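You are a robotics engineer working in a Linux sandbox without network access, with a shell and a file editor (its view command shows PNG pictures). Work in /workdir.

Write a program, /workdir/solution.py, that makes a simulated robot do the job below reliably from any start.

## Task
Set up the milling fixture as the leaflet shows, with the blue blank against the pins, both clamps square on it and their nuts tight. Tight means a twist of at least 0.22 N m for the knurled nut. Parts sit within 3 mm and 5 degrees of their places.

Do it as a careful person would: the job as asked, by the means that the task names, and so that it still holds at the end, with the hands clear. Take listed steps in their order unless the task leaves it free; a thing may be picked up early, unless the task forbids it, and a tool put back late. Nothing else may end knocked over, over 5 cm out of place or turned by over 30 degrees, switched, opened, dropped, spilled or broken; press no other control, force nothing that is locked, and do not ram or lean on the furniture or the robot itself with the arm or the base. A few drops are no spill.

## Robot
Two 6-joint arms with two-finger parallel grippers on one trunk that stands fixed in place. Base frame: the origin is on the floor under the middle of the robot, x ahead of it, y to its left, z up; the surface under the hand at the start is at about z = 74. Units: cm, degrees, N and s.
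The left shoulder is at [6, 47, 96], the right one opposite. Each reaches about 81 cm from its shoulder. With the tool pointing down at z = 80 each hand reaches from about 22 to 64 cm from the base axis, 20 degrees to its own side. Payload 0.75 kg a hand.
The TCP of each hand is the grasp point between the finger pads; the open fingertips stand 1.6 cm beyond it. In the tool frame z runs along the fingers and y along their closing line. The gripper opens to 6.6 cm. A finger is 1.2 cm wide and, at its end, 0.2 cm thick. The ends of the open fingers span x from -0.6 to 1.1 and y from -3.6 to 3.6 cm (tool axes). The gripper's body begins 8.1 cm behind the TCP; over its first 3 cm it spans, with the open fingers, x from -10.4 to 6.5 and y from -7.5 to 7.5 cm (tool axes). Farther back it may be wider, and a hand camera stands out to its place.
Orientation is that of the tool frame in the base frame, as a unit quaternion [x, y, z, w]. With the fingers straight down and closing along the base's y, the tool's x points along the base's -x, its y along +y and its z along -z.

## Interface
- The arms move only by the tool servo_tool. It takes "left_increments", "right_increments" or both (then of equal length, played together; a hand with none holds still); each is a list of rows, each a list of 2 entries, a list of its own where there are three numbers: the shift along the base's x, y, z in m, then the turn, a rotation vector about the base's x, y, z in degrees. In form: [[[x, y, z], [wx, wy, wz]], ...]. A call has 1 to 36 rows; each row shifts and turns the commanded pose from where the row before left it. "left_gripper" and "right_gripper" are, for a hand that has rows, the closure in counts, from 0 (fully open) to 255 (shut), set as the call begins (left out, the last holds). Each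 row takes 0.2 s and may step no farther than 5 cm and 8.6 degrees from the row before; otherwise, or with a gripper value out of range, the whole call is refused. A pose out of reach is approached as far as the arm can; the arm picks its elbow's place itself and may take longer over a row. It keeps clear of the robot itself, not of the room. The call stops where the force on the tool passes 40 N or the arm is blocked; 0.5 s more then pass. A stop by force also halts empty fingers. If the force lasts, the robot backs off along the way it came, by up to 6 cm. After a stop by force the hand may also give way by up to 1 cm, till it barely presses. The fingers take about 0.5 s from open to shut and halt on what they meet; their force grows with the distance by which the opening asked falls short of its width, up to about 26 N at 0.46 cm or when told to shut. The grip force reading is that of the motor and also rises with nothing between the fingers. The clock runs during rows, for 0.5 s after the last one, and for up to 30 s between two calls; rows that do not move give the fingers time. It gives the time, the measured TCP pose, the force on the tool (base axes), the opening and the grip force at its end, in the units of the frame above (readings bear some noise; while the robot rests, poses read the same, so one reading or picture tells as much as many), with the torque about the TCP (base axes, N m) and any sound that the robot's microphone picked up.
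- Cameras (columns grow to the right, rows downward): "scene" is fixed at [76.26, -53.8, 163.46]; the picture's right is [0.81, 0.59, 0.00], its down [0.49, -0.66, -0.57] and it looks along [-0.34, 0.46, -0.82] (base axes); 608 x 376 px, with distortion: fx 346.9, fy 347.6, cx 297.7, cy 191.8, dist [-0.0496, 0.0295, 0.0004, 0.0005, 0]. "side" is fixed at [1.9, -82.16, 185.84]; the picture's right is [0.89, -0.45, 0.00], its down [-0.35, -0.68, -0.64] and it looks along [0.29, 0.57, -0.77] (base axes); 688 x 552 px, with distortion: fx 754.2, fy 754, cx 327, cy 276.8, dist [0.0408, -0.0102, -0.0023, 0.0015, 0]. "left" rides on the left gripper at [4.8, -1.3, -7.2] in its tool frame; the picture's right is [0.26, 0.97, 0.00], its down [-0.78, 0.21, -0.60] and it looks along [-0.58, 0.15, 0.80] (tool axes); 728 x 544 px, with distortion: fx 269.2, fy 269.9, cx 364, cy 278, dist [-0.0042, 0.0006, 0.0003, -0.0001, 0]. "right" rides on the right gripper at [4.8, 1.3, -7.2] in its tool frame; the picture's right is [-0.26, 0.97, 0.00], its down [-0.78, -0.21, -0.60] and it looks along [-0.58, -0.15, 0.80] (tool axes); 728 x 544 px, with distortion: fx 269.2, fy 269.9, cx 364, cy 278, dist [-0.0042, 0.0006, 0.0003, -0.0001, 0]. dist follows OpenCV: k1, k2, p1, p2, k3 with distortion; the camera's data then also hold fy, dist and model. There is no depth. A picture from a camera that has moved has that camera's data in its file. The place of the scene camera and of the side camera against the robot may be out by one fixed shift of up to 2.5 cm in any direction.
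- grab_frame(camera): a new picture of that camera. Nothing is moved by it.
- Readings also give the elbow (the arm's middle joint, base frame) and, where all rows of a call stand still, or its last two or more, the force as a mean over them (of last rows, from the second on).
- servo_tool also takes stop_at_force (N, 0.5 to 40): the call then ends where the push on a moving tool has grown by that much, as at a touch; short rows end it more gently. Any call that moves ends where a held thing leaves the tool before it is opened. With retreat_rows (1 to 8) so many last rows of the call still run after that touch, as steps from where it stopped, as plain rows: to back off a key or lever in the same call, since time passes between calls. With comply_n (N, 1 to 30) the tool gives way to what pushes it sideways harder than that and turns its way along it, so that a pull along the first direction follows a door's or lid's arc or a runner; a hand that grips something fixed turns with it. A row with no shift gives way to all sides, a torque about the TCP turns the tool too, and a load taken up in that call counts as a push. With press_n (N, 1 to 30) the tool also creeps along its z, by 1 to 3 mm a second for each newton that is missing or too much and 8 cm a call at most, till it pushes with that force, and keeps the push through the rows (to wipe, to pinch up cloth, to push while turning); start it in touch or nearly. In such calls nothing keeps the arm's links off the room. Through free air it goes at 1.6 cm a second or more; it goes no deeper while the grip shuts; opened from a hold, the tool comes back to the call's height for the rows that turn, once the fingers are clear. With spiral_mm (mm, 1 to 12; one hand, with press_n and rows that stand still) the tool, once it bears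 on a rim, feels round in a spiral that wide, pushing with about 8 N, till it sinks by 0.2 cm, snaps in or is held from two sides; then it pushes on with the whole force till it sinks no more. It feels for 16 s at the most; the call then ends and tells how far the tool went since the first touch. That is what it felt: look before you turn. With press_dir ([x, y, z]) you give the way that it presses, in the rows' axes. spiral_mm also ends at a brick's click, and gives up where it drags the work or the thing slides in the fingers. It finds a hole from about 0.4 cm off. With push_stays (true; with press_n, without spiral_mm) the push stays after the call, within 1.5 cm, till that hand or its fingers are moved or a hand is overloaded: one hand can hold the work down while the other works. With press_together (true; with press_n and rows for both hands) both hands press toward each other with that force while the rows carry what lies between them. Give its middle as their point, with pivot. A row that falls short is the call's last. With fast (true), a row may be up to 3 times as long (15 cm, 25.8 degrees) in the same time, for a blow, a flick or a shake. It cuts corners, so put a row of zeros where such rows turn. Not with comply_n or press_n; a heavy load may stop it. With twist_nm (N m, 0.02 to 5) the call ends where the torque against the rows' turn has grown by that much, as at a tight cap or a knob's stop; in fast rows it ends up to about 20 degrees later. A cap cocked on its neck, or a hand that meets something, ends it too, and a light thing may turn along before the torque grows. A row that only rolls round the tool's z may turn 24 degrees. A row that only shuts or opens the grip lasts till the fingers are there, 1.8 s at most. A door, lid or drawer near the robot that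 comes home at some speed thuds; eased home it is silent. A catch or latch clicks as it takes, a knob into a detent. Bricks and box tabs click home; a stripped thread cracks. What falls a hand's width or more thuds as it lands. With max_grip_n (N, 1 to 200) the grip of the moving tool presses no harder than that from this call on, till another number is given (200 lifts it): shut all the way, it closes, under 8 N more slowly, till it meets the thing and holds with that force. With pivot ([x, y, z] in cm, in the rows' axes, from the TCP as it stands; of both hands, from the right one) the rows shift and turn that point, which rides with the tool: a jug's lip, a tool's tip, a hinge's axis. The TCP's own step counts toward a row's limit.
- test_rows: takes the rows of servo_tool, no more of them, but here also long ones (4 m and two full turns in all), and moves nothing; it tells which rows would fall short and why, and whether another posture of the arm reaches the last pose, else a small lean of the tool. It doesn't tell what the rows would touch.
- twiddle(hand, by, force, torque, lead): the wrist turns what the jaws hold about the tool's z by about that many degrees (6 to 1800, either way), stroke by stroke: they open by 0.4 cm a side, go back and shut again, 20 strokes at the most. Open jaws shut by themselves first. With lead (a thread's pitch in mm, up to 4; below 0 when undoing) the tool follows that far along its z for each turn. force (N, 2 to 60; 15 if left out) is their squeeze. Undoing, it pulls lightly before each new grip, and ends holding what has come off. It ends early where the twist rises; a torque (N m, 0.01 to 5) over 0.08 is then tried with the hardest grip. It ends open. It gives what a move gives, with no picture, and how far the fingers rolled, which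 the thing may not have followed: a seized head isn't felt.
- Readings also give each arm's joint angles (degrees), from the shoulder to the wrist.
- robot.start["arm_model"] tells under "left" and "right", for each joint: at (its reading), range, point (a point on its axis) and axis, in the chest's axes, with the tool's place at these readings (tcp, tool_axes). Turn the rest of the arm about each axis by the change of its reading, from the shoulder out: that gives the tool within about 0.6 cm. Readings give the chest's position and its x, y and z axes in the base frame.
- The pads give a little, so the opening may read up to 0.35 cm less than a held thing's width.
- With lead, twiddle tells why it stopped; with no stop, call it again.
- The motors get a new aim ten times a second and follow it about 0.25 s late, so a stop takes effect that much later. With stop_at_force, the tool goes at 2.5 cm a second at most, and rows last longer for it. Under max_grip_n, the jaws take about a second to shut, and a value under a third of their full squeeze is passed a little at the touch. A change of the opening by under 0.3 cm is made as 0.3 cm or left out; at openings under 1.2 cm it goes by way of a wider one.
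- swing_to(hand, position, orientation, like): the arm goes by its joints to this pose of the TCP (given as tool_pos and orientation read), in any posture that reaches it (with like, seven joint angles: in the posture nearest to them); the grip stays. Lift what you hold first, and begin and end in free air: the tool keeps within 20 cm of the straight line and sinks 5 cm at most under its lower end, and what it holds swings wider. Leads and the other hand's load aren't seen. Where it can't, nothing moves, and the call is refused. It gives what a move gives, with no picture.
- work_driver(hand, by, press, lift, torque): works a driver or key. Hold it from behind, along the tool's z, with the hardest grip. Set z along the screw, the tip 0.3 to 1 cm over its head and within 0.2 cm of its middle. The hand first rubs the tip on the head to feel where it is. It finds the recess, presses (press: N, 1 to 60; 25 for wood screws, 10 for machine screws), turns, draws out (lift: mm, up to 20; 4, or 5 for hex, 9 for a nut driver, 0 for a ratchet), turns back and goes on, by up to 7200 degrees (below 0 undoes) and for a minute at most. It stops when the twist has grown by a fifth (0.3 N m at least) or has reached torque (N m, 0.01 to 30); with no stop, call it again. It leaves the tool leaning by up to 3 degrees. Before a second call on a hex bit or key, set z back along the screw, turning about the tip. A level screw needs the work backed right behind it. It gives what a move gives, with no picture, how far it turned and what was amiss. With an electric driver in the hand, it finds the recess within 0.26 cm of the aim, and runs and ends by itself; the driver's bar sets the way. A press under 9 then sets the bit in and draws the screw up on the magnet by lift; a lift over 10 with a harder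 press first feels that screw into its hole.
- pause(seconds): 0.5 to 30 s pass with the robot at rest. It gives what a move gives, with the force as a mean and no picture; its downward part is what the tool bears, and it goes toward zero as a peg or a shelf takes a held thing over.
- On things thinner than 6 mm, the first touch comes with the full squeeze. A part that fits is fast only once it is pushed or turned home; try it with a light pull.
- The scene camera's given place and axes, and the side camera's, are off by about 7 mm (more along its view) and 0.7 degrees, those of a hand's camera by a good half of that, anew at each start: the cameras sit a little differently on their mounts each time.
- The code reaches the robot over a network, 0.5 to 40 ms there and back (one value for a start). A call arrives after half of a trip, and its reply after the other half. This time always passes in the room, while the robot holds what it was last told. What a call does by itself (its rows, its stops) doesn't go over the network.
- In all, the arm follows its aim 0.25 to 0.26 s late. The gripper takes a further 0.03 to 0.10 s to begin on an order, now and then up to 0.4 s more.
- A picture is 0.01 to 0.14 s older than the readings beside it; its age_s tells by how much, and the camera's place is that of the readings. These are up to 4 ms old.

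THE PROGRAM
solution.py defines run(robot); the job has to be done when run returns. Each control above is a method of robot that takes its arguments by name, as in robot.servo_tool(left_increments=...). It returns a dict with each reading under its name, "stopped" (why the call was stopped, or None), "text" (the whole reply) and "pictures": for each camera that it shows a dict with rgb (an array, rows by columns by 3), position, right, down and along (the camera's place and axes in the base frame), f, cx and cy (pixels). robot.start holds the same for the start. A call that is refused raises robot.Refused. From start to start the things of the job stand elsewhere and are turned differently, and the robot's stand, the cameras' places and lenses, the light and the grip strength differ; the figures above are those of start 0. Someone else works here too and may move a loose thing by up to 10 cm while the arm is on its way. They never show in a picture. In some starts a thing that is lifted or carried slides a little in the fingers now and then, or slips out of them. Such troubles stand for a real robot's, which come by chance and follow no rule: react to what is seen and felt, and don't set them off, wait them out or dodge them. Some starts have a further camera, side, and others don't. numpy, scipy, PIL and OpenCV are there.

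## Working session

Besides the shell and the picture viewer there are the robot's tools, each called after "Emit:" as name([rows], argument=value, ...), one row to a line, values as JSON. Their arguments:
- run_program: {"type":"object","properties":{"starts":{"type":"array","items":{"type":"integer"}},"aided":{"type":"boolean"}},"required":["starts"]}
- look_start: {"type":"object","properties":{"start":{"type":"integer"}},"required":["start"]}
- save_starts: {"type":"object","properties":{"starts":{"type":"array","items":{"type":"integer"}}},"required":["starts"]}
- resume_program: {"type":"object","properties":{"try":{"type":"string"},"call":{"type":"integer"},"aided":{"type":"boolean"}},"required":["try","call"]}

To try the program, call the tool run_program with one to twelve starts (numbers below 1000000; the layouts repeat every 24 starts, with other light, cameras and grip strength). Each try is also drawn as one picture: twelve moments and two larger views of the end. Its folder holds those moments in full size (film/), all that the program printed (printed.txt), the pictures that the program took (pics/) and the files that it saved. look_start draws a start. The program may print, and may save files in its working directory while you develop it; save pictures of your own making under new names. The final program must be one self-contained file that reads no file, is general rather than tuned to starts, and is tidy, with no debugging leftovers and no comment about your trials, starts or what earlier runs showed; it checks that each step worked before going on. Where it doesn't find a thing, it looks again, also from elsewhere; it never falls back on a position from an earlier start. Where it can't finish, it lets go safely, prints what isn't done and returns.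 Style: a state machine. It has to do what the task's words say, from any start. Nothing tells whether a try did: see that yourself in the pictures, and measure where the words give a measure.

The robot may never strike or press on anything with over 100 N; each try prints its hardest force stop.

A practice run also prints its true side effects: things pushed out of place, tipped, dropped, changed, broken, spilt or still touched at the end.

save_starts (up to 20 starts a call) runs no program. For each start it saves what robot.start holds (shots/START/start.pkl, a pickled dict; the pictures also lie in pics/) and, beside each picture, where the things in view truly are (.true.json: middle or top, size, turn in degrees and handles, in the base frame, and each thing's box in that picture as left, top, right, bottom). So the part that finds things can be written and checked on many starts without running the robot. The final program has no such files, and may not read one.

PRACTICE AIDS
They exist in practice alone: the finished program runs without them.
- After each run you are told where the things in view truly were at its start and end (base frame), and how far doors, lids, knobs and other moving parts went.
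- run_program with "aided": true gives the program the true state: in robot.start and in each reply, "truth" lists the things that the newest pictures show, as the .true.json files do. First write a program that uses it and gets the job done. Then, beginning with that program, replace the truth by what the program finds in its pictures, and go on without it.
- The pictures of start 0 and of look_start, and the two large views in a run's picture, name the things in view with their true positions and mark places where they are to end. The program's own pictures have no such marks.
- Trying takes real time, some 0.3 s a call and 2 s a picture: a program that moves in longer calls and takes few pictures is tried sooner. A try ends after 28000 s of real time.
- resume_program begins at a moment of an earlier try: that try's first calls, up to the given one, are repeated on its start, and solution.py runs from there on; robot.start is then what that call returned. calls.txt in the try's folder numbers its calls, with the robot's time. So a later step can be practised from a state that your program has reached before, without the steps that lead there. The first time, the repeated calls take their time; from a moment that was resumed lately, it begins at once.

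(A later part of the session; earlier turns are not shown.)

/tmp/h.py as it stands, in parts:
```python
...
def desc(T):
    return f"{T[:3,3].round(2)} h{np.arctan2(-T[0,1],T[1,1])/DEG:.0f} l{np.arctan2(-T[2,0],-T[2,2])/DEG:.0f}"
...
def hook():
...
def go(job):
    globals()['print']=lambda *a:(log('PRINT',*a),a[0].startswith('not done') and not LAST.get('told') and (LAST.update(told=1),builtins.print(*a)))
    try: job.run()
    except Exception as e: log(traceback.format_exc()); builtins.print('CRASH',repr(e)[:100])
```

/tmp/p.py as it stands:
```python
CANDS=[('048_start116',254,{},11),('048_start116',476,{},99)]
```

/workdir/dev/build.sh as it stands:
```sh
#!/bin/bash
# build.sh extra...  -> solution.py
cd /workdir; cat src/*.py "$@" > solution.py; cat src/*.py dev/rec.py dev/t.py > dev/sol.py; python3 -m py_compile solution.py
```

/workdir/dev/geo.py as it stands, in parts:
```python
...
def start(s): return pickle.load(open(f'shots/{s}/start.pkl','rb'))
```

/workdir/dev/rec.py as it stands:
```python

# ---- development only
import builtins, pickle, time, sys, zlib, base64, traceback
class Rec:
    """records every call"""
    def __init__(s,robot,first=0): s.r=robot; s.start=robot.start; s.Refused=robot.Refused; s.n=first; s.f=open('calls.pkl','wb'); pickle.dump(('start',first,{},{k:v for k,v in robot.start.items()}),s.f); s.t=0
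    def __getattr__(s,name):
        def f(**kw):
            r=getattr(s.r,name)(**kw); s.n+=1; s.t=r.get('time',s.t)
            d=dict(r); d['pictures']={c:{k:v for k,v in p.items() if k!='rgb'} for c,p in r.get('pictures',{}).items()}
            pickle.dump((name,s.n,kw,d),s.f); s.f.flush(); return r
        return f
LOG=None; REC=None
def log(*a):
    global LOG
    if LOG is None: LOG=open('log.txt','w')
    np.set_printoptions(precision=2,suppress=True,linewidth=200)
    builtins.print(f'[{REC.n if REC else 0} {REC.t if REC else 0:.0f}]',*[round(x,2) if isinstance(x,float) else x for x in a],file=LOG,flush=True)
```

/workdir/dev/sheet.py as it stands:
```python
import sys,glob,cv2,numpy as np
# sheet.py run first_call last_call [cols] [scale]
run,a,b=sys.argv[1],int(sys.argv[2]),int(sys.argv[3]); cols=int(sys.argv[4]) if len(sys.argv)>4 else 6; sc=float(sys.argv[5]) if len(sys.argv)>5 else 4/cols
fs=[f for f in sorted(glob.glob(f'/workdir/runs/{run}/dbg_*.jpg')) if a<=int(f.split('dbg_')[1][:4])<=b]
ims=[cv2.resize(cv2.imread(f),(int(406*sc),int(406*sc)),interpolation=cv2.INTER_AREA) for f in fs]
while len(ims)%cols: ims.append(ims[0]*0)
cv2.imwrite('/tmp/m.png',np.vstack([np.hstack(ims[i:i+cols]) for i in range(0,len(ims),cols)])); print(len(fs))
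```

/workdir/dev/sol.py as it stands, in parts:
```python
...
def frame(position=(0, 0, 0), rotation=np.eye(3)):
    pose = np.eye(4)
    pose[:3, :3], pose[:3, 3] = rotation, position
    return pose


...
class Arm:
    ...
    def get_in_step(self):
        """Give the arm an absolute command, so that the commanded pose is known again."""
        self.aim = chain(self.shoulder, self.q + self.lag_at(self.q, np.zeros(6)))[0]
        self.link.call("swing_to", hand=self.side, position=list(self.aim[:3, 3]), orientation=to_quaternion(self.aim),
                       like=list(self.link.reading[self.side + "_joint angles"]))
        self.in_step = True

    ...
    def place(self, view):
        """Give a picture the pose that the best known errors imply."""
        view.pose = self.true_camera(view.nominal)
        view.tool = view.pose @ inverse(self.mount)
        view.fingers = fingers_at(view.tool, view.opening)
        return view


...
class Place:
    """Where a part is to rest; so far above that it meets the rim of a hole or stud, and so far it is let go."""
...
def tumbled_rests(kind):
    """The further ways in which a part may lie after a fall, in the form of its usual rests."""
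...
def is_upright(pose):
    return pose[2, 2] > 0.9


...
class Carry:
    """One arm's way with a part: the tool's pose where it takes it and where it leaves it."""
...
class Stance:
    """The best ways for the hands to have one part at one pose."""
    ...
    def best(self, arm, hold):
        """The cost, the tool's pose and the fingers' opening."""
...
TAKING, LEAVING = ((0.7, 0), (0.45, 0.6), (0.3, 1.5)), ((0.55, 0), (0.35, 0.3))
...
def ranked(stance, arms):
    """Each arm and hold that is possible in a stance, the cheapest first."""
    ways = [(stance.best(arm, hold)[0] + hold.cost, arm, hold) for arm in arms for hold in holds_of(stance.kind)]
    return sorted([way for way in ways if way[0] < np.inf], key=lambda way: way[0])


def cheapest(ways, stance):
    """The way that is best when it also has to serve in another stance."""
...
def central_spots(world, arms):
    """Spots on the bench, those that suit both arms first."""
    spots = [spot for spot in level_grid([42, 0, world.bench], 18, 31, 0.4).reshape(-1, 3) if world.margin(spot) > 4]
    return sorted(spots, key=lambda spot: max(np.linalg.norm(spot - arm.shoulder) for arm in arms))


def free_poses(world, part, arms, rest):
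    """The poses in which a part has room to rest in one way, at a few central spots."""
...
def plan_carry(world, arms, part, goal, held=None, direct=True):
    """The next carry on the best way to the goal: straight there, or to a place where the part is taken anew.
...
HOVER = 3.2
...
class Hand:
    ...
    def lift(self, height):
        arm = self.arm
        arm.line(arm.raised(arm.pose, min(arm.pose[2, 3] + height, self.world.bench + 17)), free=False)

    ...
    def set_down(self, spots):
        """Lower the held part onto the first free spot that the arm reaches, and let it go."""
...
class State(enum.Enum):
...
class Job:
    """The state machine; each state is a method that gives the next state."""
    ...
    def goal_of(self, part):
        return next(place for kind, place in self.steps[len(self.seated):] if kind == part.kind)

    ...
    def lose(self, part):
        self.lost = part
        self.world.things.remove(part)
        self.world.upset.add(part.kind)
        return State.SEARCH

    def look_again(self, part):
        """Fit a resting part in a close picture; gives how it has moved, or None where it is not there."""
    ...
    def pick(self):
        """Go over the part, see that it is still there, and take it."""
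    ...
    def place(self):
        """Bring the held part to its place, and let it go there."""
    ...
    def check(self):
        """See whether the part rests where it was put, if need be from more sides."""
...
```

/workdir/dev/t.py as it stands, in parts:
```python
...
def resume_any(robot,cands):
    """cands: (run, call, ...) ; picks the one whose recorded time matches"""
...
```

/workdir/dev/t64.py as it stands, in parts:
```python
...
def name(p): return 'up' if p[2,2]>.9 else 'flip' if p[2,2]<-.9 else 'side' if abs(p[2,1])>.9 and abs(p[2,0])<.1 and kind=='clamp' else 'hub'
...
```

```bash
cd /workdir; cut -c1-200 runs/049_start116/log.txt | grep -v " at \[" | head -80; python3 dev/sheet.py 049_start116 254 400 6
```

```text
[254 0] ('048_start116', 254, {}, 11)
[257 418] recover -> SEARCH
[263 427] search -> CHOOSE [ 40.02 -14.84  76.41] [('clamp', 41.0, -37.2, 74.7), ('clamp', 62.0, -27.6, 74.6)]
[263 427] ===== 9 clamp [ 41.   -37.21  74.65] right cost 0.0 open 3.8/3.5 pick [ 41.55 -37.03  75.85] h19 l0 drop [ 42.81 -10.85  80.61] h-0 l0  cpu 0
[265 435]  see PICK clamp 0.85 [ 0.6  0.3 -0.8] 0.0 trim [0. 0. 0.]
[269 439]  took [ 1.9 -0.4  1. ] w 2.37
[272 444]  held 0.78 [-0.7 -0.1 -0. ] [-0.  -0.3 -0. ] trim [ 0.2 -0.3 -0.3] w 2.37 
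[274 446]  aligned [-2.7  0.8 -3.3] [0.3 0.5 0. ] F [ 0.1  1.1 -2.8]
[275 448]  brought [-1.4  1.9  4.4] [ 0.7  0.1 -0.1] F [-2.5 -0.6 12.6]
[277 449]  held 0.78 [-0.  0. -0.] [0. 0. 0.] trim [ 0.3 -0.2 -0.3] w 2.37 
[280 452]  aligned [-0.9 -0.4 -2.8] [0.2 0.1 0.1] F [ 0.2 -0.5 -1.5]
[281 453]  brought [-1.7 -0.1 -3.8] [ 0.3  0.3 -0.1] F [ 0.1  0.  -0.6]
[282 453]  held 0.81 [-0.1 -0.   0.2] [-0.  -0.2 -0.1] trim [ 0.3 -0.3 -0.1] w 2.37 
[282 453]  entered [-1.5 -0.2 15.7] [ 0.3  0.1 -0. ] F [ 0.1  0.  -0.6]
[283 455]  brought [-0.4  0.8 -2.7] [ 0.5  0.2 -0.2] F [-1.4 -1.8  0.6]
[284 456]  brought [0.6 0.8 0.8] [ 0.5 -0.  -0.2] F [-1.8 -2.7  5.2]
[287 459]  see PLACED1 clamp 0.81 [0.5 0.6 0. ] -0.1
[287 459] ===== 10 clamp [ 61.97 -27.61  74.59] right cost 217.3 open 3.8/3.0 pick [ 61.97 -27.6   76.  ] h61 l18 drop [29.   -5.99 76.02] h90 l18 RELAY cpu 2
[289 466]  see PICK clamp 0.88 [-0.3  0.5  0. ] 0.1 trim [0. 0. 0.]
[292 470]  took [ 0.4 -0.3  0.7] w 2.37
[295 476]  held 0.82 [-0.7 -0.1 -0. ] [-0.  -0.  -0.2] trim [0. 0. 0.] w 2.37 
[297 478]  aligned [-1.7 -0.9 -4. ] [-0.5  0.2  0.1] F [ 0.6  2.9 -4.2]
[298 480]  brought [-0.5  0.3  2.5] [-0.1 -0.   0.1] F [-4.3 -6.4 14.4]
[301 483]  see CHECK clamp 0.83 [-0.9  0.  -0.6] 0.1 trim [0. 0. 0.]
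[301 483] ===== 10 clamp [28.91 -6.   74.55] left cost 114.2 open 3.0/3.8 pick [28.91 -5.35 75.94] h-90 l45 drop [29.98  4.98 78.66] h45 l-45 RELAY cpu 2
[304 495]  see PICK clamp 0.83 [ 0.5 -0.4  0.7] -0.0 trim [0. 0. 0.]
[308 500]  took [-3.4 -0.1 -0.2] w 2.37
[311 509]  held 0.80 [-0.7  0.5  0.5] [ 0.2 -0.   0.1] trim [0. 0. 0.] w 2.37 
[312 511]  aligned [-0.4 -0.6  1.2] [-0.1  0.2  0.2] F [-4.   3.1  0.2]
[313 512]  brought [-0.7 -1.7  2.6] [-0.5  0.4 -0.1] F [-2.4  2.4  2.9]
[316 515]  see CHECK clamp 0.85 [-0.3 -1.9 -0.8] -0.1 trim [0. 0. 0.]
[316 515] ===== 10 clamp [28.97  3.81 77.93] right cost 106.0 open 3.8/3.8 pick [28.97  3.82 79.04] h45 l18 drop [39.01  1.5  79.12] h22 l18 RELAY cpu 3
[319 527]  see PICK clamp 0.82 [ 0.5 -0.3  0. ] -1.1 trim [0. 0. 0.]
[323 531]  took [2.5 0.9 0.9] w 2.34
[326 535]  held 0.80 [ 0.4 -0.1 -1.1] [ 0.   0.5 -0.1] trim [0. 0. 0.] w 2.34 
[328 537]  aligned [-0.7  0.9 -0.4] [ 0.5  0.4 -0.1] F [-1.  -2.4 -1.1]
[329 539]  brought [-0.8  0.5  3. ] [ 0.4  0.2 -0.1] F [-4.2 -6.3  8.6]
[332 543]  see CHECK clamp 0.83 [-1.5  0.3 -0.3] 0.8 trim [0. 0. 0.]
[332 543] ===== 10 clamp [38.86  1.53 77.98] left cost 14.2 open 3.8/3.3 pick [37.55  0.96 79.71] h-157 l-50 drop [29.   -4.27 76.03] h-90 l40 RELAY cpu 1
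[335 555]  see PICK clamp 0.80 [ 0.4  0.1 -2. ] -0.8 trim [0. 0. 0.]
[337 558]  took [ 0.2 -0.5 -0.5] w 2.37
[340 565]  held 0.74 [ 0.3  0.6 -0.1] [ 0.2 -2.   0.1] trim [0. 0. 0.] w 2.37 
[343 569]  aligned [-0.9  0.1 -0.5] [0.2 0.3 0.1] F [ 2.4 -4.9 -5. ]
[344 571]  brought [ 0.8 -1.1  3.2] [0.1 0.1 0.4] F [-1.8  4.7  4.2]
[347 574]  see CHECK clamp 0.85 [ 0.5 -0.2 -0.3] 0.4 trim [0. 0. 0.]
[347 574] ===== 10 clamp [29.05 -6.02 74.58] right cost 3.6 open 3.0/3.5 pick [29.05 -5.84 75.78] h90 l0 drop [ 42.03 -18.85  80.61] h180 l0  cpu 1
[350 584]  see PICK clamp 0.83 [-0.4  0.6 -0.5] 0.0 trim [0. 0. 0.]
[353 588]  took [0.7 0.1 0.4] w 2.34
[356 595]  held 0.78 [-0.1 -0.1 -0.7] [-0.1 -0.2 -0. ] trim [-0.2  0.3  0.3] w 2.34 
[358 597]  aligned [ 0.6  1.1 -1.3] [ 0.1 -0.8  0.2] F [ 3.1  3.2 -3.7]
[359 598]  brought [ 0.3 -0.1 -4.4] [-0.1 -0.7  0.1] F [-0.2 -0.4 -0.4]
[360 598]  held 0.78 [-0.  -0.   0.1] [-0.  -0.1  0. ] trim [-0.2 -0.2 -0.2] w 2.34 
[360 598]  entered [ 0.3 -0.5 14.5] [-0.2 -0.5  0.1] F [-0.2 -0.4 -0.4]
[361 600]  brought [ 2.3  0.8 -2.3] [-0.  -0.8  0.2] F [1.  0.3 0.2]
[363 602]  brought [2.7 1.2 0.5] [ 0.3 -1.   0. ] F [-0.2 -0.4  6.7]
[366 605]  see PLACED1 clamp 0.69 [2.6 0.9 0. ] 0.1
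[372 618]  see PLACED3 clamp 0.66 [3.  0.8 0. ] 0.0
[372 618] !!! TROUBLE check the clamp does not sit in its place
[372 618] PRINT check: the clamp does not sit in its place
[374 620] recover -> CHOOSE
[374 620] ===== 10 clamp [ 42.5  -18.77  79.41] right cost 0.1 open 3.8/3.5 pick [ 43.08 -18.77  80.61] h-0 l0 drop [ 42.79 -18.85  80.61] h-0 l0  cpu 0
[376 622]  see PICK clamp 0.81 [ 0.2 -0.2 -0.5] 0.2 trim [-0.3 -0.3 -0.1]
[378 626]  took [-0.2 -0.8  0. ] w 2.34
[381 629]  held 0.74 [ 0.6 -0.1 -0.2] [-0.   0.   0.1] trim [-0.3 -0.3  0. ] w 2.34 
[382 631]  aligned [-0.2  0.2 -0.2] [ 0.2  0.1 -0.1] F [-1.2 -1.  -0.6]
[383 632]  brought [1.9 0.2 0.3] [ 0.1 -0.3  0.1] F [ 0.5 -0.1  0.3]
[384 632]  held 0.76 [-0.2 -0.   0.3] [ 0.  -0.3 -0. ] trim [-0.4 -0.4 -0.2] w 2.34 
[384 632]  entered [ 2.  -0.  19.3] [ 0.1 -0.6  0.1] F [ 0.5 -0.1  0.3]
[385 634]  brought [0.9 0.2 1.7] [ 0.1 -0.3  0.2] F [0.4 0.7 0.3]
[386 635]  brought [0.1 0.3 0.5] [ 0.1 -0.   0.1] F [-0.5 -1.   2.1]
[389 638]  see PLACED1 clamp 0.80 [0.6 0.4 0. ] 0.1
27
```

View /tmp/m.png

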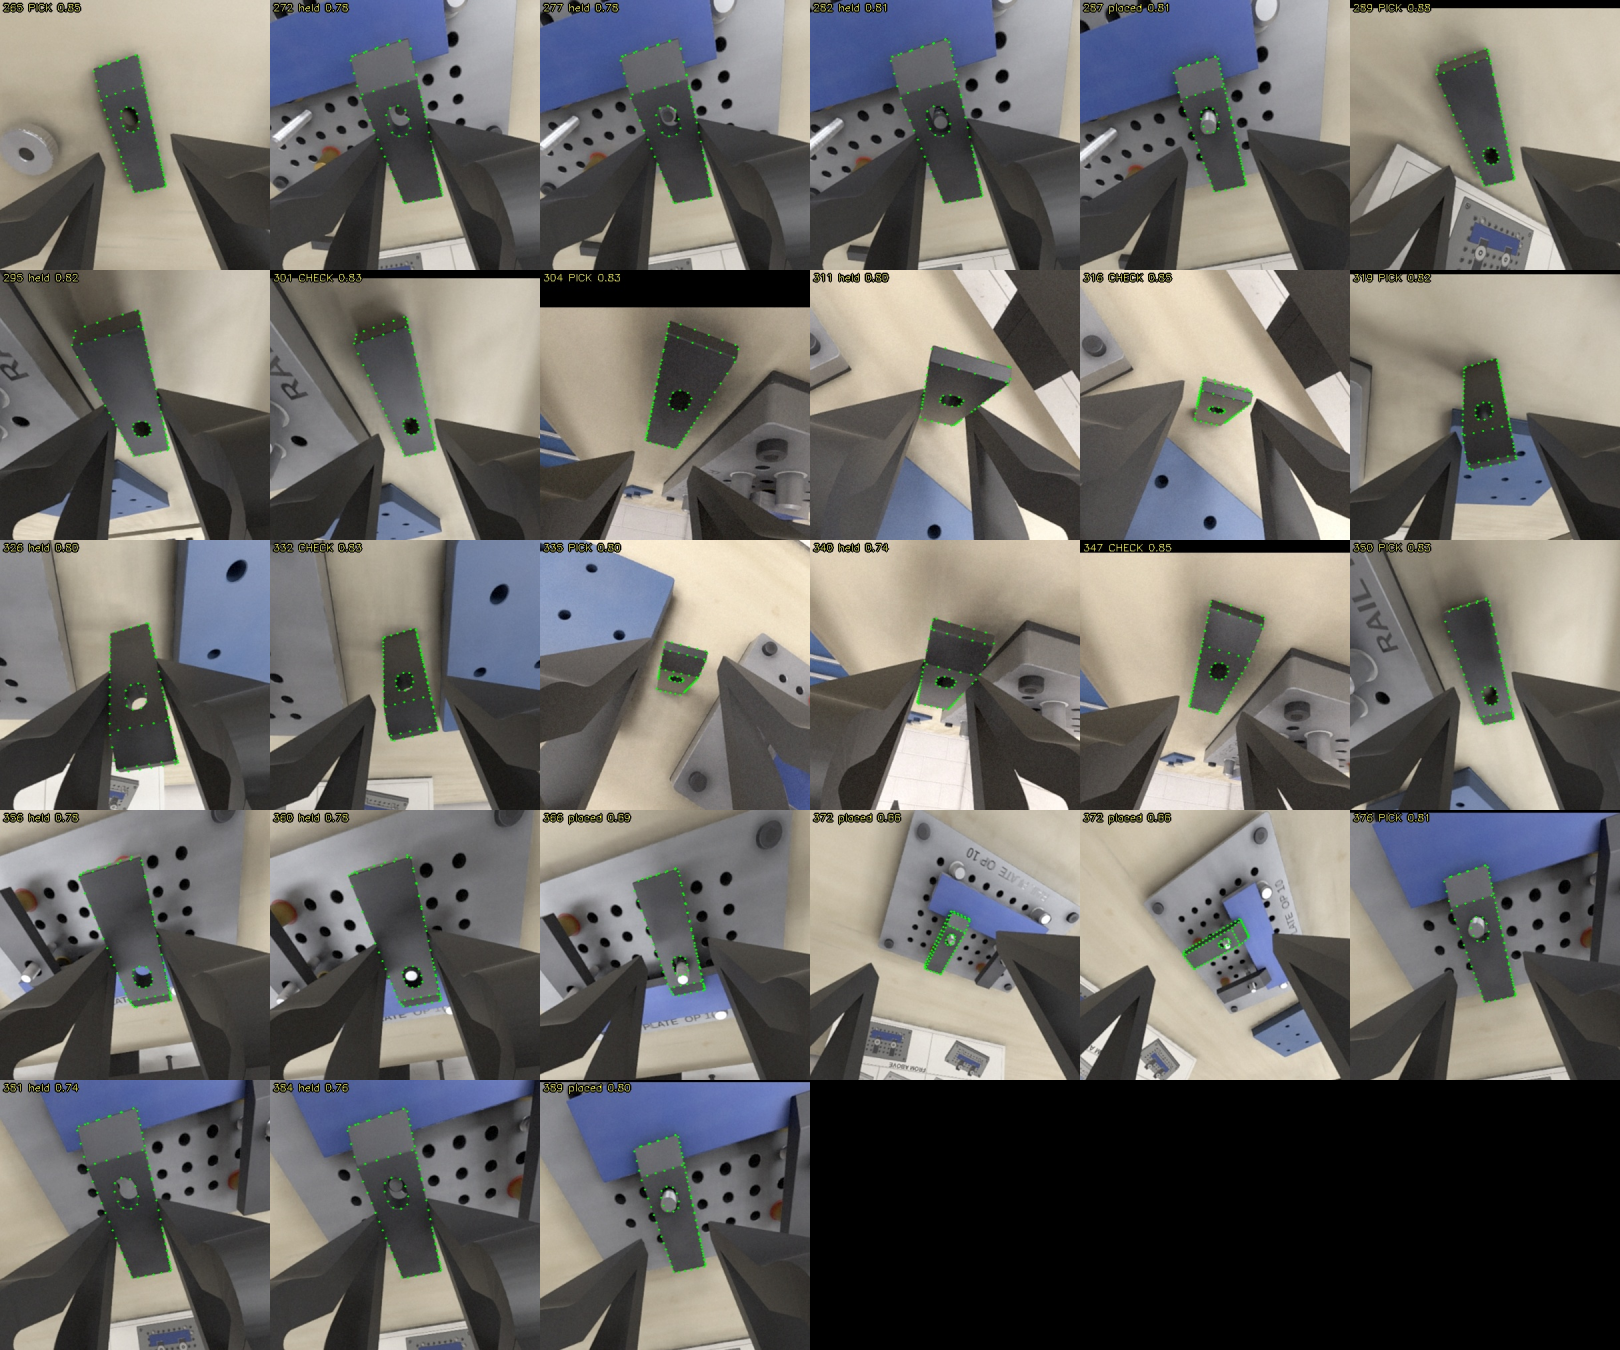

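Emit:
resume_program(try="048_start116", call=476)

```text
start 116: the program ran to its end; ended at 1100 s after 162 calls; force stops 0; side effects: none; picture: runs/050_start116/film.png
truly, at the start (base frame, cm): rest button middle [48.1, 11.2, 74.7], turned -75.0 degrees; rest button middle [32.0, 26.8, 75.3], turned -164.0 degrees; rest button middle [61.6, -17.3, 75.3], turned 88.0 degrees; locating pin middle [49.3, 27.3, 75.8], turned 9.0 degrees; locating pin middle [38.2, 11.5, 76.6], turned -75.0 degrees; locating pin middle [28.8, 4.5, 74.7], turned 106.0 degrees; heel post middle [53.4, -10.0, 75.9], turned 102.0 degrees; heel post middle [28.1, -14.8, 75.9], turned 119.0 degrees; blued blank middle [65.2, -41.9, 74.6], turned -123.0 degrees; strap clamp middle [59.2, -25.8, 74.6], turned 146.0 degrees; thick washer middle [28.2, -38.2, 75.9], turned -107.0 degrees; strap clamp middle [41.0, -37.4, 74.6], turned -71.0 degrees; thick washer middle [26.5, -43.9, 75.9], turned -107.0 degrees; knurled nut middle [50.3, -52.0, 74.8], turned -87.0 degrees; knurled nut middle [42.2, -43.9, 74.8], turned 9.0 degrees; pin stand middle [38.2, 11.5, 75.1], turned -75.0 degrees
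truly, at the end (base frame, cm): locating pin middle [34.9, -9.0, 76.8], turned -45.0 degrees; locating pin middle [37.0, -7.0, 76.8], turned -59.0 degrees; locating pin middle [34.8, -21.0, 77.0], turned 14.0 degrees; heel post middle [45.0, -11.0, 76.9], turned 56.0 degrees; heel post middle [45.0, -19.0, 76.9], turned 118.0 degrees; blued blank middle [37.4, -15.2, 78.2], turned -91.0 degrees; strap clamp middle [42.5, -19.1, 79.3], turned 91.0 degrees; thick washer middle [41.0, -11.1, 80.2], turned -109.0 degrees; strap clamp middle [42.1, -11.0, 79.4], turned -90.0 degrees; thick washer middle [41.0, -19.1, 80.0], turned -63.0 degrees; knurled nut middle [41.0, -19.0, 81.1], turned -162.0 degrees; knurled nut middle [41.0, -11.0, 81.2], turned -1.0 degrees; washer board middle [27.4, -41.1, 75.0], turned -107.0 degrees; pin stand middle [38.3, 11.5, 75.1], turned -75.0 degrees
not done: a clamp has not kept its place
```

```bash
cd /workdir; cut -c1-200 runs/050_start116/log.txt | grep -v " at \[\| turn \| short \|PLACED1 nut" | head -60; python3 dev/sheet.py 050_start116 476 540 6
```

```text
[476 0] ('048_start116', 476, {}, 99)
[479 802]  held 0.61 [0.1 0.  0.3] [ 0.1  0.2 -0. ] trim [ 0.3 -0.3 -0.3] w 2.91 
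[479 802] recover -> PLACE
[481 805]  held 0.60 [-0. -0.  0.] [-0.  -0.2  0. ] trim [ 0.2  0.1 -0.2] w 2.91 
[482 806]  aligned [ 0.1 -0.5  0.8] [ 0.1 -0.1 -0. ] F [-4.2 -2.9 -0.1]
[483 807]  brought [0.1 0.2 4.5] [ 0.1 -0.   0. ] F [ 0.  -0.4 10. ]
[484 807]  held 0.60 [ 0.1  0.1 -0.2] [-0.   0.2 -0. ] trim [ 0.1  0.1 -0. ] w 2.91 
[484 807]  entered [-0.2  0.2  8.4] [-0.   0.2 -0. ] F [ 0.  -0.4 10. ]
[628 1084]  NOTE pulled up 0.34 [ 41.19 -18.59  82.45] h46 l-0 arc 307.5
[630 1087] tighten -> CHECK
[637 1096]  see PLACED3 blank 0.75 [-2.   0.3  0. ] -0.9
[637 1096]  see PLACED3 clamp 0.60 [-1.1  0.4  0. ] -0.4
[637 1096]  see PLACED3 clamp 0.57 [ 3.2 -0.7  0. ] 0.4
[637 1096] PRINT not done: a clamp has not kept its place
[637 1096] inspect -> FINISH
[638 1100] finish -> DONE
11
```

```bash
cd /workdir; cat > dev/x32.py <<'E'
def tumble(job,part,rest):
    W=job.world; start=Stance(W,part,part.pose,TAKING); firsts=ranked(start,job.arms); best=(np.inf,)
    keep=part.pose; part.pose=frame(keep[:3,3])@tumbled_rests(part.kind)[0][0]; poses=free_poses(W,part,job.arms,rest); part.pose=keep
    for pose in poses:
        m=Stance(W,part,pose,TAKING); c,a,h=cheapest(firsts,m)
        if c<best[0]: best=(c,a,h,pose,m)
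    c,a,h,pose,m=best; job.plan=p=Carry(c,a,h,*start.best(a,h)[1:],Place(pose),*m.best(a,h)[1:]); job.part=part
    log('TUMBLE',a.side,desc(p.pick),desc(p.drop))
    for s in (State.PICK,State.PLACE,State.CHECK):
        job.state=s; log(getattr(job,s.name.lower())())
def run(robot):
    job,c=resume_any(robot,CANDS); hook(); log(c); part=job.hand.part
    try:
        job.hand.arm.get_in_step(); job.hand.lift(HOVER); job.hand.set_down([s for s in central_spots(job.world,job.arms) if s[0]>40 and s[1]<-30])
        job.look_again(part)
        for rest,_,_ in tumbled_rests('nut'): tumble(job,part,rest)
    except Exception as e: log(traceback.format_exc()); builtins.print('CRASH',repr(e)[:100])
    job.state=job.lose(part)
    Job.tighten=lambda j:State.DONE
    go(job)
E
sed '/^def run(robot):/,$d' dev/hook.py > /tmp/h.py; echo "CANDS=[('048_start116',476,{},99)]" > /tmp/p.py; bash dev/build.sh dev/rec.py dev/t.py /tmp/h.py /tmp/p.py dev/x32.py
```

```text
(no output)
```

Emit:
resume_program(try="048_start116", call=476)

```text
start 116: the program ran to its end; ended at 910 s after 59 calls; force stops 0; side effects: none; picture: runs/051_start116/film.png
truly, at the start (base frame, cm): rest button middle [48.1, 11.2, 74.7], turned -75.0 degrees; rest button middle [32.0, 26.8, 75.3], turned -164.0 degrees; rest button middle [61.6, -17.3, 75.3], turned 88.0 degrees; locating pin middle [49.3, 27.3, 75.8], turned 9.0 degrees; locating pin middle [38.2, 11.5, 76.6], turned -75.0 degrees; locating pin middle [28.8, 4.5, 74.7], turned 106.0 degrees; heel post middle [53.4, -10.0, 75.9], turned 102.0 degrees; heel post middle [28.1, -14.8, 75.9], turned 119.0 degrees; blued blank middle [65.2, -41.9, 74.6], turned -123.0 degrees; strap clamp middle [59.2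, -25.8, 74.6], turned 146.0 degrees; thick washer middle [28.2, -38.2, 75.9], turned -107.0 degrees; strap clamp middle [41.0, -37.4, 74.6], turned -71.0 degrees; thick washer middle [26.5, -43.9, 75.9], turned -107.0 degrees; knurled nut middle [50.3, -52.0, 74.8], turned -87.0 degrees; knurled nut middle [42.2, -43.9, 74.8], turned 9.0 degrees; pin stand middle [38.2, 11.5, 75.1], turned -75.0 degrees
truly, at the end (base frame, cm): rest button middle [39.0, -19.0, 76.3], turned -61.0 degrees; rest button middle [37.0, -15.0, 76.3], turned 105.0 degrees; rest button middle [39.0, -11.0, 76.3], turned 75.0 degrees; locating pin middle [35.0, -9.0, 76.8], turned -45.0 degrees; locating pin middle [37.0, -7.0, 76.8], turned -59.0 degrees; locating pin middle [34.9, -21.0, 76.8], turned 15.0 degrees; heel post middle [45.0, -11.0, 76.9], turned 57.0 degrees; heel post middle [45.0, -19.0, 76.9], turned 118.0 degrees; blued blank middle [37.5, -15.2, 78.2], turned -90.0 degrees; strap clamp middle [42.5, -19.0, 79.3], turned 91.0 degrees; strap clamp middle [42.1, -11.0, 79.4], turned -90.0 degrees; thick washer middle [41.0, -19.1, 80.1], turned -62.0 degrees; knurled nut middle [41.0, -19.0, 82.0], turned 133.0 degrees; knurled nut middle [41.0, -11.0, 81.2], turned -2.0 degrees; washer board middle [27.4, -41.1, 75.0], turned -107.0 degrees; pin stand middle [38.3, 11.5, 75.1], turned -75.0 degrees
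CRASH ValueError('not enough values to unpack (expected 5, got 1)')
```

```bash
cd /workdir; cut -c1-200 runs/051_start116/log.txt | grep -v " at \[\| turn \| short \|PLACED1 nut" | head -90; python3 dev/sheet.py 051_start116 476 740 7
```

```text
[476 0] ('048_start116', 476, {}, 99)
[482 809]  NOTE set down [ 48.93 -31.05  79.41] h20 l-0
[483 809]  see RECOVER nut 0.57 [ 0.2 -0.2 -0.3] 0.0 trim [0. 0. 0.]
[483 809] TUMBLE right [ 48.93 -31.76  76.3 ] h110 l50 [45.16  1.5  76.14] h180 l-40
[485 818]  see PICK nut 0.78 [ 0.2 -1.2  0.2] 0.0 trim [0. 0. 0.]
[488 822]  took [-0.7 -0.2 -0. ] w 2.91
[489 823] State.PLACE
[492 832]  held 0.52 [-0.4  0.2  1. ] [-0.  -0.7  0. ] trim [0. 0. 0.] w 2.88 
[494 834]  aligned [ 0.3 -0.1 -1.2] [0.  0.1 0.3] F [ 2.1  4.8 -0.9]
[495 836]  brought [1.5 1.  4.2] [ 0.  -0.4 -0. ] F [-2.7 -4.3  3.6]
[497 839] State.CHECK
[498 839]  see CHECK nut 0.46 [1.3 8.8 1.1] -0.5 trim [0. 0. 0.]
[498 839] State.CHOOSE
[498 839] Traceback (most recent call last):
  File "solution.py", line 2482, in run
    for rest,_,_ in tumbled_rests('nut'): tumble(job,part,rest)
                                          ~~~~~~^^^^^^^^^^^^^^^
  File "solution.py", line 2473, in tumble
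    c,a,h,pose,m=best; job.plan=p=Carry(c,a,h,*start.best(a,h)[1:],Place(pose),*m.best(a,h)[1:]); job.part=part
    ^^^^^^^^^^^^
ValueError: not enough values to unpack (expected 5, got 1)

[505 856] search -> CHOOSE [ 40.02 -14.84  76.41] [('nut', 46.7, 2.4, 75.5)]
[505 856] ===== 14 nut [46.71  2.39 75.53] left cost 11.0 open 4.4/4.4 pick [45.37  2.41 76.17] h179 l-40 drop [ 28.54 -15.54  76.2 ] h-45 l50 RELAY cpu 2
[507 863]  see PICK nut 0.37 [-0.2  0.9 -1.7] 2.7 trim [0. 0. 0.]
[511 868]  took [ 0.3 -0.8  0.5] w 2.85
[514 876]  held 0.46 [ 1.1  0.  -2.2] [-0.2 -0.2  0.2] trim [0. 0. 0.] w 2.85 
[515 878]  aligned [-0.5 -0.   0.7] [ 0.1 -0.1 -0. ] F [-1.3  5.3  3. ]
[516 880]  brought [-0.4 -2.2  3.7] [-0.4  0.  -0. ] F [-1.9  6.5  4.3]
[519 882]  see CHECK nut 0.63 [-0.4 -1.8  0.9] 0.0 trim [0. 0. 0.]
[519 882] ===== 14 nut [ 28.96 -16.18  74.95] right cost 0.0 open 4.4/4.1 pick [ 29.33 -16.08  76.15] h15 l0 drop [ 41.34 -18.66  82.96] h30 l0  cpu 1
[522 893]  see PICK nut 0.61 [ 0.2 -1.1  0.9] 0.0 trim [0.2 0.2 0.2]
[524 897]  took [ 1.3  0.2 -0.1] w 2.85
[527 901]  held 0.59 [-0.7  0.   0.8] [ 0.1 -0.  -0. ] trim [ 0.2  0.  -0.2] w 2.85 
[529 903]  aligned [-0.1 -0.4 -0.3] [ 0.1 -0.1 -0. ] F [-3.  -2.1  0.4]
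[530 905]  brought [0.  0.1 4.4] [0.  0.1 0. ] F [-1.5 -1.6 10.2]
[531 905]  held 0.55 [ 0.1  0.  -0.2] [ 0.1  0.2 -0. ] trim [ 0.1 -0.2 -0.2] w 2.85 
[531 905]  entered [-0.3 -0.2  8. ] [-0.1  0.3  0. ] F [-1.5 -1.6 10.2]
11
```

View /tmp/m.png

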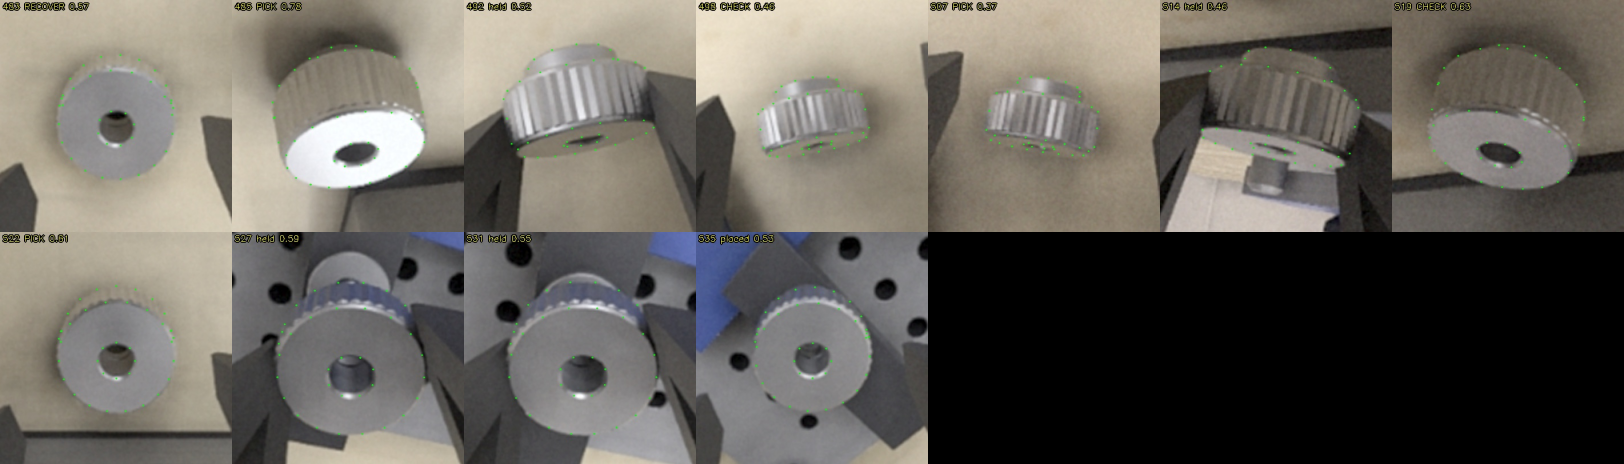

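```bash
cd /workdir; cat > dev/x33.py <<'E'
def run(robot):
    job,c=resume_any(robot,CANDS); hook(); log(c); part=job.hand.part; W=job.world
    try:
        job.hand.arm.get_in_step(); job.hand.lift(HOVER); job.hand.set_down([s for s in central_spots(job.world,job.arms) if s[0]>40 and s[1]<-30])
        job.look_again(part)
        part.pose=frame([*part.pose[:2,3],W.bench])@tumbled_rests('nut')[1][0]
        for i in range(4):
            if is_upright(part.pose): break
            job.plan=p=plan_carry(W,job.arms,part,job.goal_of(part)); job.part=part; log('TUMBLE',p.arm.side,desc(p.pick),desc(p.drop))
            job.state=State.PICK
            while job.pick() is State.CHOOSE: job.plan=plan_carry(W,job.arms,part,job.goal_of(part))
            job.state=State.PLACE; job.place(); job.state=State.CHECK; log(job.check())
    except Exception as e: log(traceback.format_exc()); builtins.print('CRASH',repr(e)[:100])
    job.state=job.lose(part)
    Job.tighten=lambda j:State.DONE
    go(job)
E
bash dev/build.sh dev/rec.py dev/t.py /tmp/h.py /tmp/p.py dev/x33.py
```

```text
(no output)
```

Emit:
resume_program(try="048_start116", call=476)

```text
start 116: the program ran to its end; ended at 946 s after 85 calls; force stops 0; side effects: none; picture: runs/052_start116/film.png
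truly, at the start (base frame, cm): rest button middle [48.1, 11.2, 74.7], turned -75.0 degrees; rest button middle [32.0, 26.8, 75.3], turned -164.0 degrees; rest button middle [61.6, -17.3, 75.3], turned 88.0 degrees; locating pin middle [49.3, 27.3, 75.8], turned 9.0 degrees; locating pin middle [38.2, 11.5, 76.6], turned -75.0 degrees; locating pin middle [28.8, 4.5, 74.7], turned 106.0 degrees; heel post middle [53.4, -10.0, 75.9], turned 102.0 degrees; heel post middle [28.1, -14.8, 75.9], turned 119.0 degrees; blued blank middle [65.2, -41.9, 74.6], turned -123.0 degrees; strap clamp middle [59.2, -25.8, 74.6], turned 146.0 degrees; thick washer middle [28.2, -38.2, 75.9], turned -107.0 degrees; strap clamp middle [41.0, -37.4, 74.6], turned -71.0 degrees; thick washer middle [26.5, -43.9, 75.9], turned -107.0 degrees; knurled nut middle [50.3, -52.0, 74.8], turned -87.0 degrees; knurled nut middle [42.2, -43.9, 74.8], turned 9.0 degrees; pin stand middle [38.2, 11.5, 75.1], turned -75.0 degrees
truly, at the end (base frame, cm): rest button middle [39.0, -19.0, 76.3], turned -61.0 degrees; rest button middle [37.0, -15.0, 76.3], turned 105.0 degrees; rest button middle [39.0, -11.0, 76.3], turned 75.0 degrees; locating pin middle [35.0, -9.0, 76.8], turned -45.0 degrees; locating pin middle [37.0, -7.0, 76.8], turned -59.0 degrees; locating pin middle [34.9, -21.0, 76.8], turned 15.0 degrees; heel post middle [45.0, -11.0, 76.9], turned 57.0 degrees; heel post middle [45.0, -19.0, 76.9], turned 118.0 degrees; blued blank middle [37.5, -15.2, 78.2], turned -90.0 degrees; strap clamp middle [42.5, -19.0, 79.3], turned 91.0 degrees; strap clamp middle [42.1, -11.0, 79.4], turned -90.0 degrees; thick washer middle [41.0, -19.1, 80.1], turned -62.0 degrees; knurled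 nut middle [41.0, -19.0, 82.0], turned 101.0 degrees; knurled nut middle [41.0, -11.0, 81.2], turned -2.0 degrees; washer board middle [27.4, -41.1, 75.0], turned -107.0 degrees; pin stand middle [38.3, 11.5, 75.1], turned -75.0 degrees
CRASH Trouble('the nut is not seen between the fingers')
```

```bash
cd /workdir; cut -c1-200 runs/052_start116/log.txt | grep -v " at \[\| turn \| short \|PLACED1 nut\|aligned\|brought" | head -90; python3 dev/sheet.py 052_start116 476 740 7
```

```text
[476 0] ('048_start116', 476, {}, 99)
[482 809]  NOTE set down [ 48.91 -31.05  79.47] h20 l-0
[483 809]  see RECOVER nut 0.56 [-0.1 -0.2  0.2] 0.0 trim [0. 0. 0.]
[483 809] TUMBLE right [ 48.88 -31.9   75.95] h105 l50 [45.41  1.5  76.26] h180 l-40
[485 818]  see PICK nut 0.28 [0.5 2.4 3.7] 0.0 trim [0. 0. 0.]
[487 821]  took [-0.  -0.9  0.1] w 2.88
[491 832]  held 0.26 [ 0. -0. -0.] [0. 0. 0.] trim [0. 0. 0.] w 2.85 [0.26, 0.26, 0.16, 0.2, 0.18, 0.15, 0.3, 0.3, 0.15, 0.15, 0.16]
[491 832] !!! TROUBLE place the nut is not seen between the fingers
[491 832] Traceback (most recent call last):
  File "solution.py", line 2478, in run
    job.state=State.PLACE; job.place(); job.state=State.CHECK; log(job.check())
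                           ~~~~~~~~~^^
  File "solution.py", line 2418, in g
    try: r=f(job)
           ~^^^^^
  File "solution.py", line 2171, in place
    hand.align(shifted(over, -0.5 * UP))
    ~~~~~~~~~~^^^^^^^^^^^^^^^^^^^^^^^^^^
  File "solution.py", line 2405, in g
    r=f(*a,**k)
  File "solution.py", line 1772, in align
    self.measure_grasp(self.look(pose[:3, 3]))
    ~~~~~~~~~~~~~~~~~~^^^^^^^^^^^^^^^^^^^^^^^^
  File "solution.py", line 2449, in mg
    try: f(h,v)
         ~^^^^^
  File "solution.py", line 1754, in measure_grasp
    raise Trouble(f"the {self.part.kind} is not seen between the fingers")
<run_path>.Trouble: the nut is not seen between the fingers

[532 886] search -> CHOOSE [ 40.02 -14.84  76.41] [('nut', 46.9, 1.5, 75.5)]
[532 886] ===== 14 nut [46.91  1.49 75.53] left cost 9.4 open 4.4/4.4 pick [45.56  1.5  76.18] h180 l-40 drop [ 28.54 -15.54  76.2 ] h-45 l50 RELAY cpu 2
[534 899]  see PICK nut 0.39 [-0.4 -0.6 -1.4] -1.2 trim [0. 0. 0.]
[536 902]  took [-0.8 -0.9 -0.4] w 2.85
[539 911]  held 0.50 [ 1.2  0.2 -1.9] [ 0.3  0.2 -0.3] trim [0. 0. 0.] w 2.85 
[546 918]  see CHECK nut 0.61 [-0.  -1.4  0.8] 0.0 trim [0. 0. 0.]
[546 918] ===== 14 nut [ 29.   -16.14  74.94] right cost 0.0 open 4.4/4.1 pick [ 29.36 -16.04  76.14] h15 l0 drop [ 41.34 -18.66  82.96] h30 l0  cpu 1
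[549 929]  see PICK nut 0.56 [-0.3 -1.3  1.8] 0.0 trim [-0.5 -0.   0.7]
[551 933]  took [-0.4  0.7 -0.9] w 2.85
[554 937]  held 0.61 [-0.4  0.1  1.1] [ 0.  -0.1 -0. ] trim [ 0.2  0.  -0.3] w 2.85 
[557 940]  held 0.59 [ 0.2  0.1 -0.3] [0.  0.7 0. ] trim [ 0.2  0.2 -0.2] w 2.85 
[557 940]  entered [-0.3  0.3  8.2] [-0.3  0.4 -0. ] F [-1.8 -3.   9.3]
10
```

View /tmp/m.png

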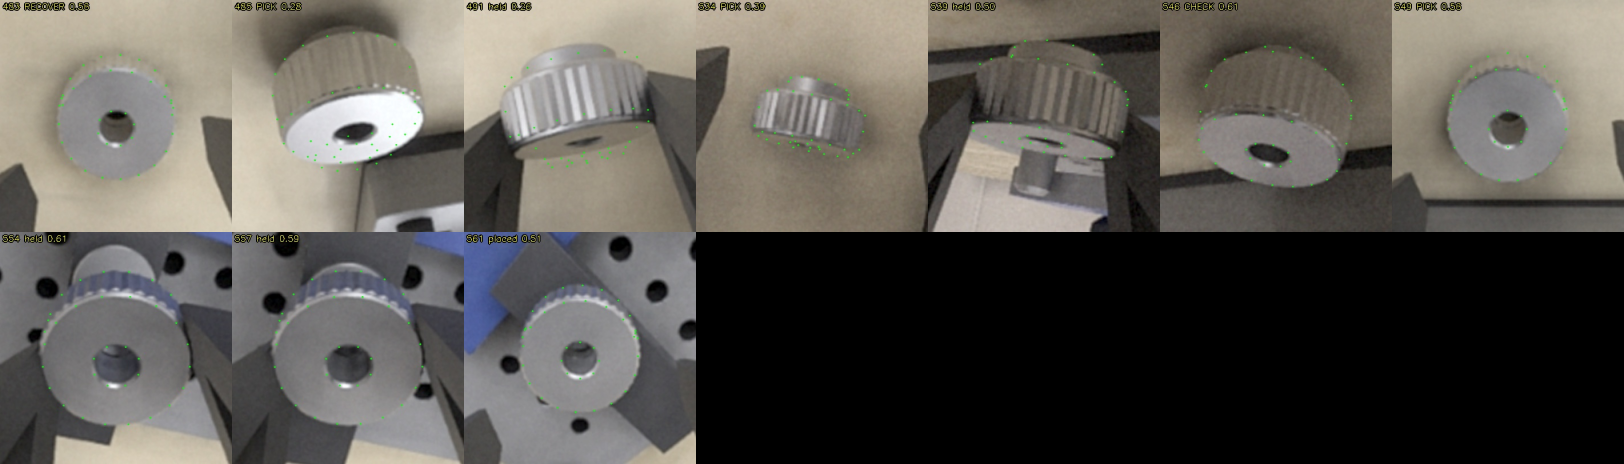

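```bash
cd /workdir; cp -r src /tmp/src_052; bash dev/build.sh dev/rec.py dev/t.py dev/hook.py; cat dev/t61.py dev/t62.py; ls -la /tmp/mc*; cat src/00_head.py | sed -n 1,109p
```

```text
# Monte Carlo: buttons moved by 5..10 cm and lying; which can be picked?
import sys,re,glob; sys.path.insert(0,'/workdir/dev')
from ld import *
k=int(sys.argv[1]); out=[]
for s in range(80,104)[k::2]:
    run=f"{'046' if s<92 else '047'}_start{s}"; rng=np.random.default_rng(s)
    job=S.load(open(sorted(glob.glob(f'/workdir/runs/{run}/state_*.pkz'))[0],'rb').read()); W=job.world
    bad=n=0
    for i,part in enumerate(W.things):
        if part.kind!='button' or part.middle[2]>75.8: continue
        home=part.pose; c=0
        for t in range(60):
            a,r=rng.uniform(0,2*np.pi),rng.uniform(5,10)
            spot=np.r_[carry(home,part.shape.middle)[:2]+r*np.array([np.cos(a),np.sin(a)]),W.bench]
            pose=frame(spot,rot_z(rng.uniform(0,2*np.pi)))@rests('button')[-1][0]
            if W.margin(spot)<3 or Surroundings(W.bodies(part),spot).gap(part.shape,pose)<0.4: continue
            part.pose=pose; ways=ranked(Stance(W,part,pose,TAKING),job.arms); n+=1; c+=1
            out.append((run,i,pose,ways[0][0] if ways else np.inf)); bad+=not ways
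            part.pose=home
            if c>=12: break
    print(run,bad,n,flush=True)
pickle.dump(out,open(f'/tmp/mc{k}.pkl','wb'))
import sys,re,glob; sys.path.insert(0,'/workdir/dev')
from ld import *
D=sum([pickle.load(open(f'/tmp/mc{k}.pkl','rb')) for k in (0,1)],[]); ims=[]
for run in sorted({d[0] for d in D if d[3]==np.inf}):
    job=S.load(open(sorted(glob.glob(f'/workdir/runs/{run}/state_*.pkz'))[0],'rb').read()); W=job.world
    bad=[d for d in D if d[0]==run and d[3]==np.inf]
    print(run,sorted(round(min(np.linalg.norm((a.shoulder-carry(d[2],SHAPES['button'].middle))[:2]) for a in job.arms),1) for d in bad))
    ims.append(wmap(W,job.arms,[(SHAPES['button'],d[2]) for d in bad],text=run)[:,:450])
sheet(ims,4)
-rw-r--r-- 1 agent agent 79247 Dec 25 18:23 /tmp/mc0.pkl
-rw-r--r-- 1 agent agent 81525 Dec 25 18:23 /tmp/mc1.pkl
"""Sets up the milling fixture: rest buttons, locating pins, heel posts, blank, clamps, washers, nuts.

Lengths are in cm and angles in radians; poses are 4 x 4 matrices in the base frame.
"""
import collections
import enum
import functools
import itertools
import time
from dataclasses import dataclass

import cv2
import numpy as np
from scipy.optimize import least_squares
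from scipy.spatial import ConvexHull

cv2.setNumThreads(1)
DEG = np.pi / 180
UP = np.array([0.0, 0.0, 1.0])


class Trouble(Exception):
    """A step did not work as expected."""


class Stopped(Trouble):
    """A move ended early."""


# ---------------------------------------------------------------- geometry

def rot(vector):
    return cv2.Rodrigues(np.asarray(vector, float))[0]


def rotvec(matrix):
    return cv2.Rodrigues(np.ascontiguousarray(matrix[:3, :3]))[0].ravel()


def rot_y(angle):
    c, s = np.cos(angle), np.sin(angle)
    return np.array([[c, 0, s], [0, 1, 0], [-s, 0, c]])


def rot_z(angle):
    c, s = np.cos(angle), np.sin(angle)
    return np.array([[c, -s, 0], [s, c, 0], [0, 0, 1]])


def frame(position=(0, 0, 0), rotation=np.eye(3)):
    pose = np.eye(4)
    pose[:3, :3], pose[:3, 3] = rotation, position
    return pose


def inverse(pose):
    return frame(-pose[:3, :3].T @ pose[:3, 3], pose[:3, :3].T)


def carry(pose, points):
    return np.asarray(points, float) @ pose[:3, :3].T + pose[:3, 3]


def shifted(pose, shift):
    return frame(pose[:3, 3] + shift, pose[:3, :3])


def twist(start, end):
    """The shift and the turn that lead from one pose to another."""
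    return np.r_[end[:3, 3] - start[:3, 3], rotvec(end[:3, :3] @ start[:3, :3].T)]


def twisted(pose, step):
    return frame(pose[:3, 3] + step[:3], rot(step[3:]) @ pose[:3, :3])


def tool_frame(position, heading, lean):
    """Fingers down, closing level and across the heading, tips leaning out along the heading."""
    return frame(position, rot_z(heading) @ rot_y(np.pi - lean))


def heading_of(tool):
    return np.arctan2(-tool[0, 1], tool[1, 1])


def from_axes(position, axes):
    u, _, v = np.linalg.svd(np.array(axes, float).T)
    return frame(position, u @ v)


def from_quaternion(position, quaternion):
    *axis, w = quaternion
    size = np.linalg.norm(axis)
    return frame(position, rot(np.array(axis) / max(size, 1e-9) * 2 * np.arctan2(size, w)))


def to_quaternion(pose):
    vector = rotvec(pose)
    angle = np.linalg.norm(vector)
    return [*(vector / max(angle, 1e-9) * np.sin(angle / 2)), np.cos(angle / 2)]


def wrap(angle, period=2 * np.pi):
    return (angle + period / 2) % period - period / 2


def unit(vector):
    return vector / np.maximum(np.linalg.norm(vector, axis=-1, keepdims=True), 1e-9)
```

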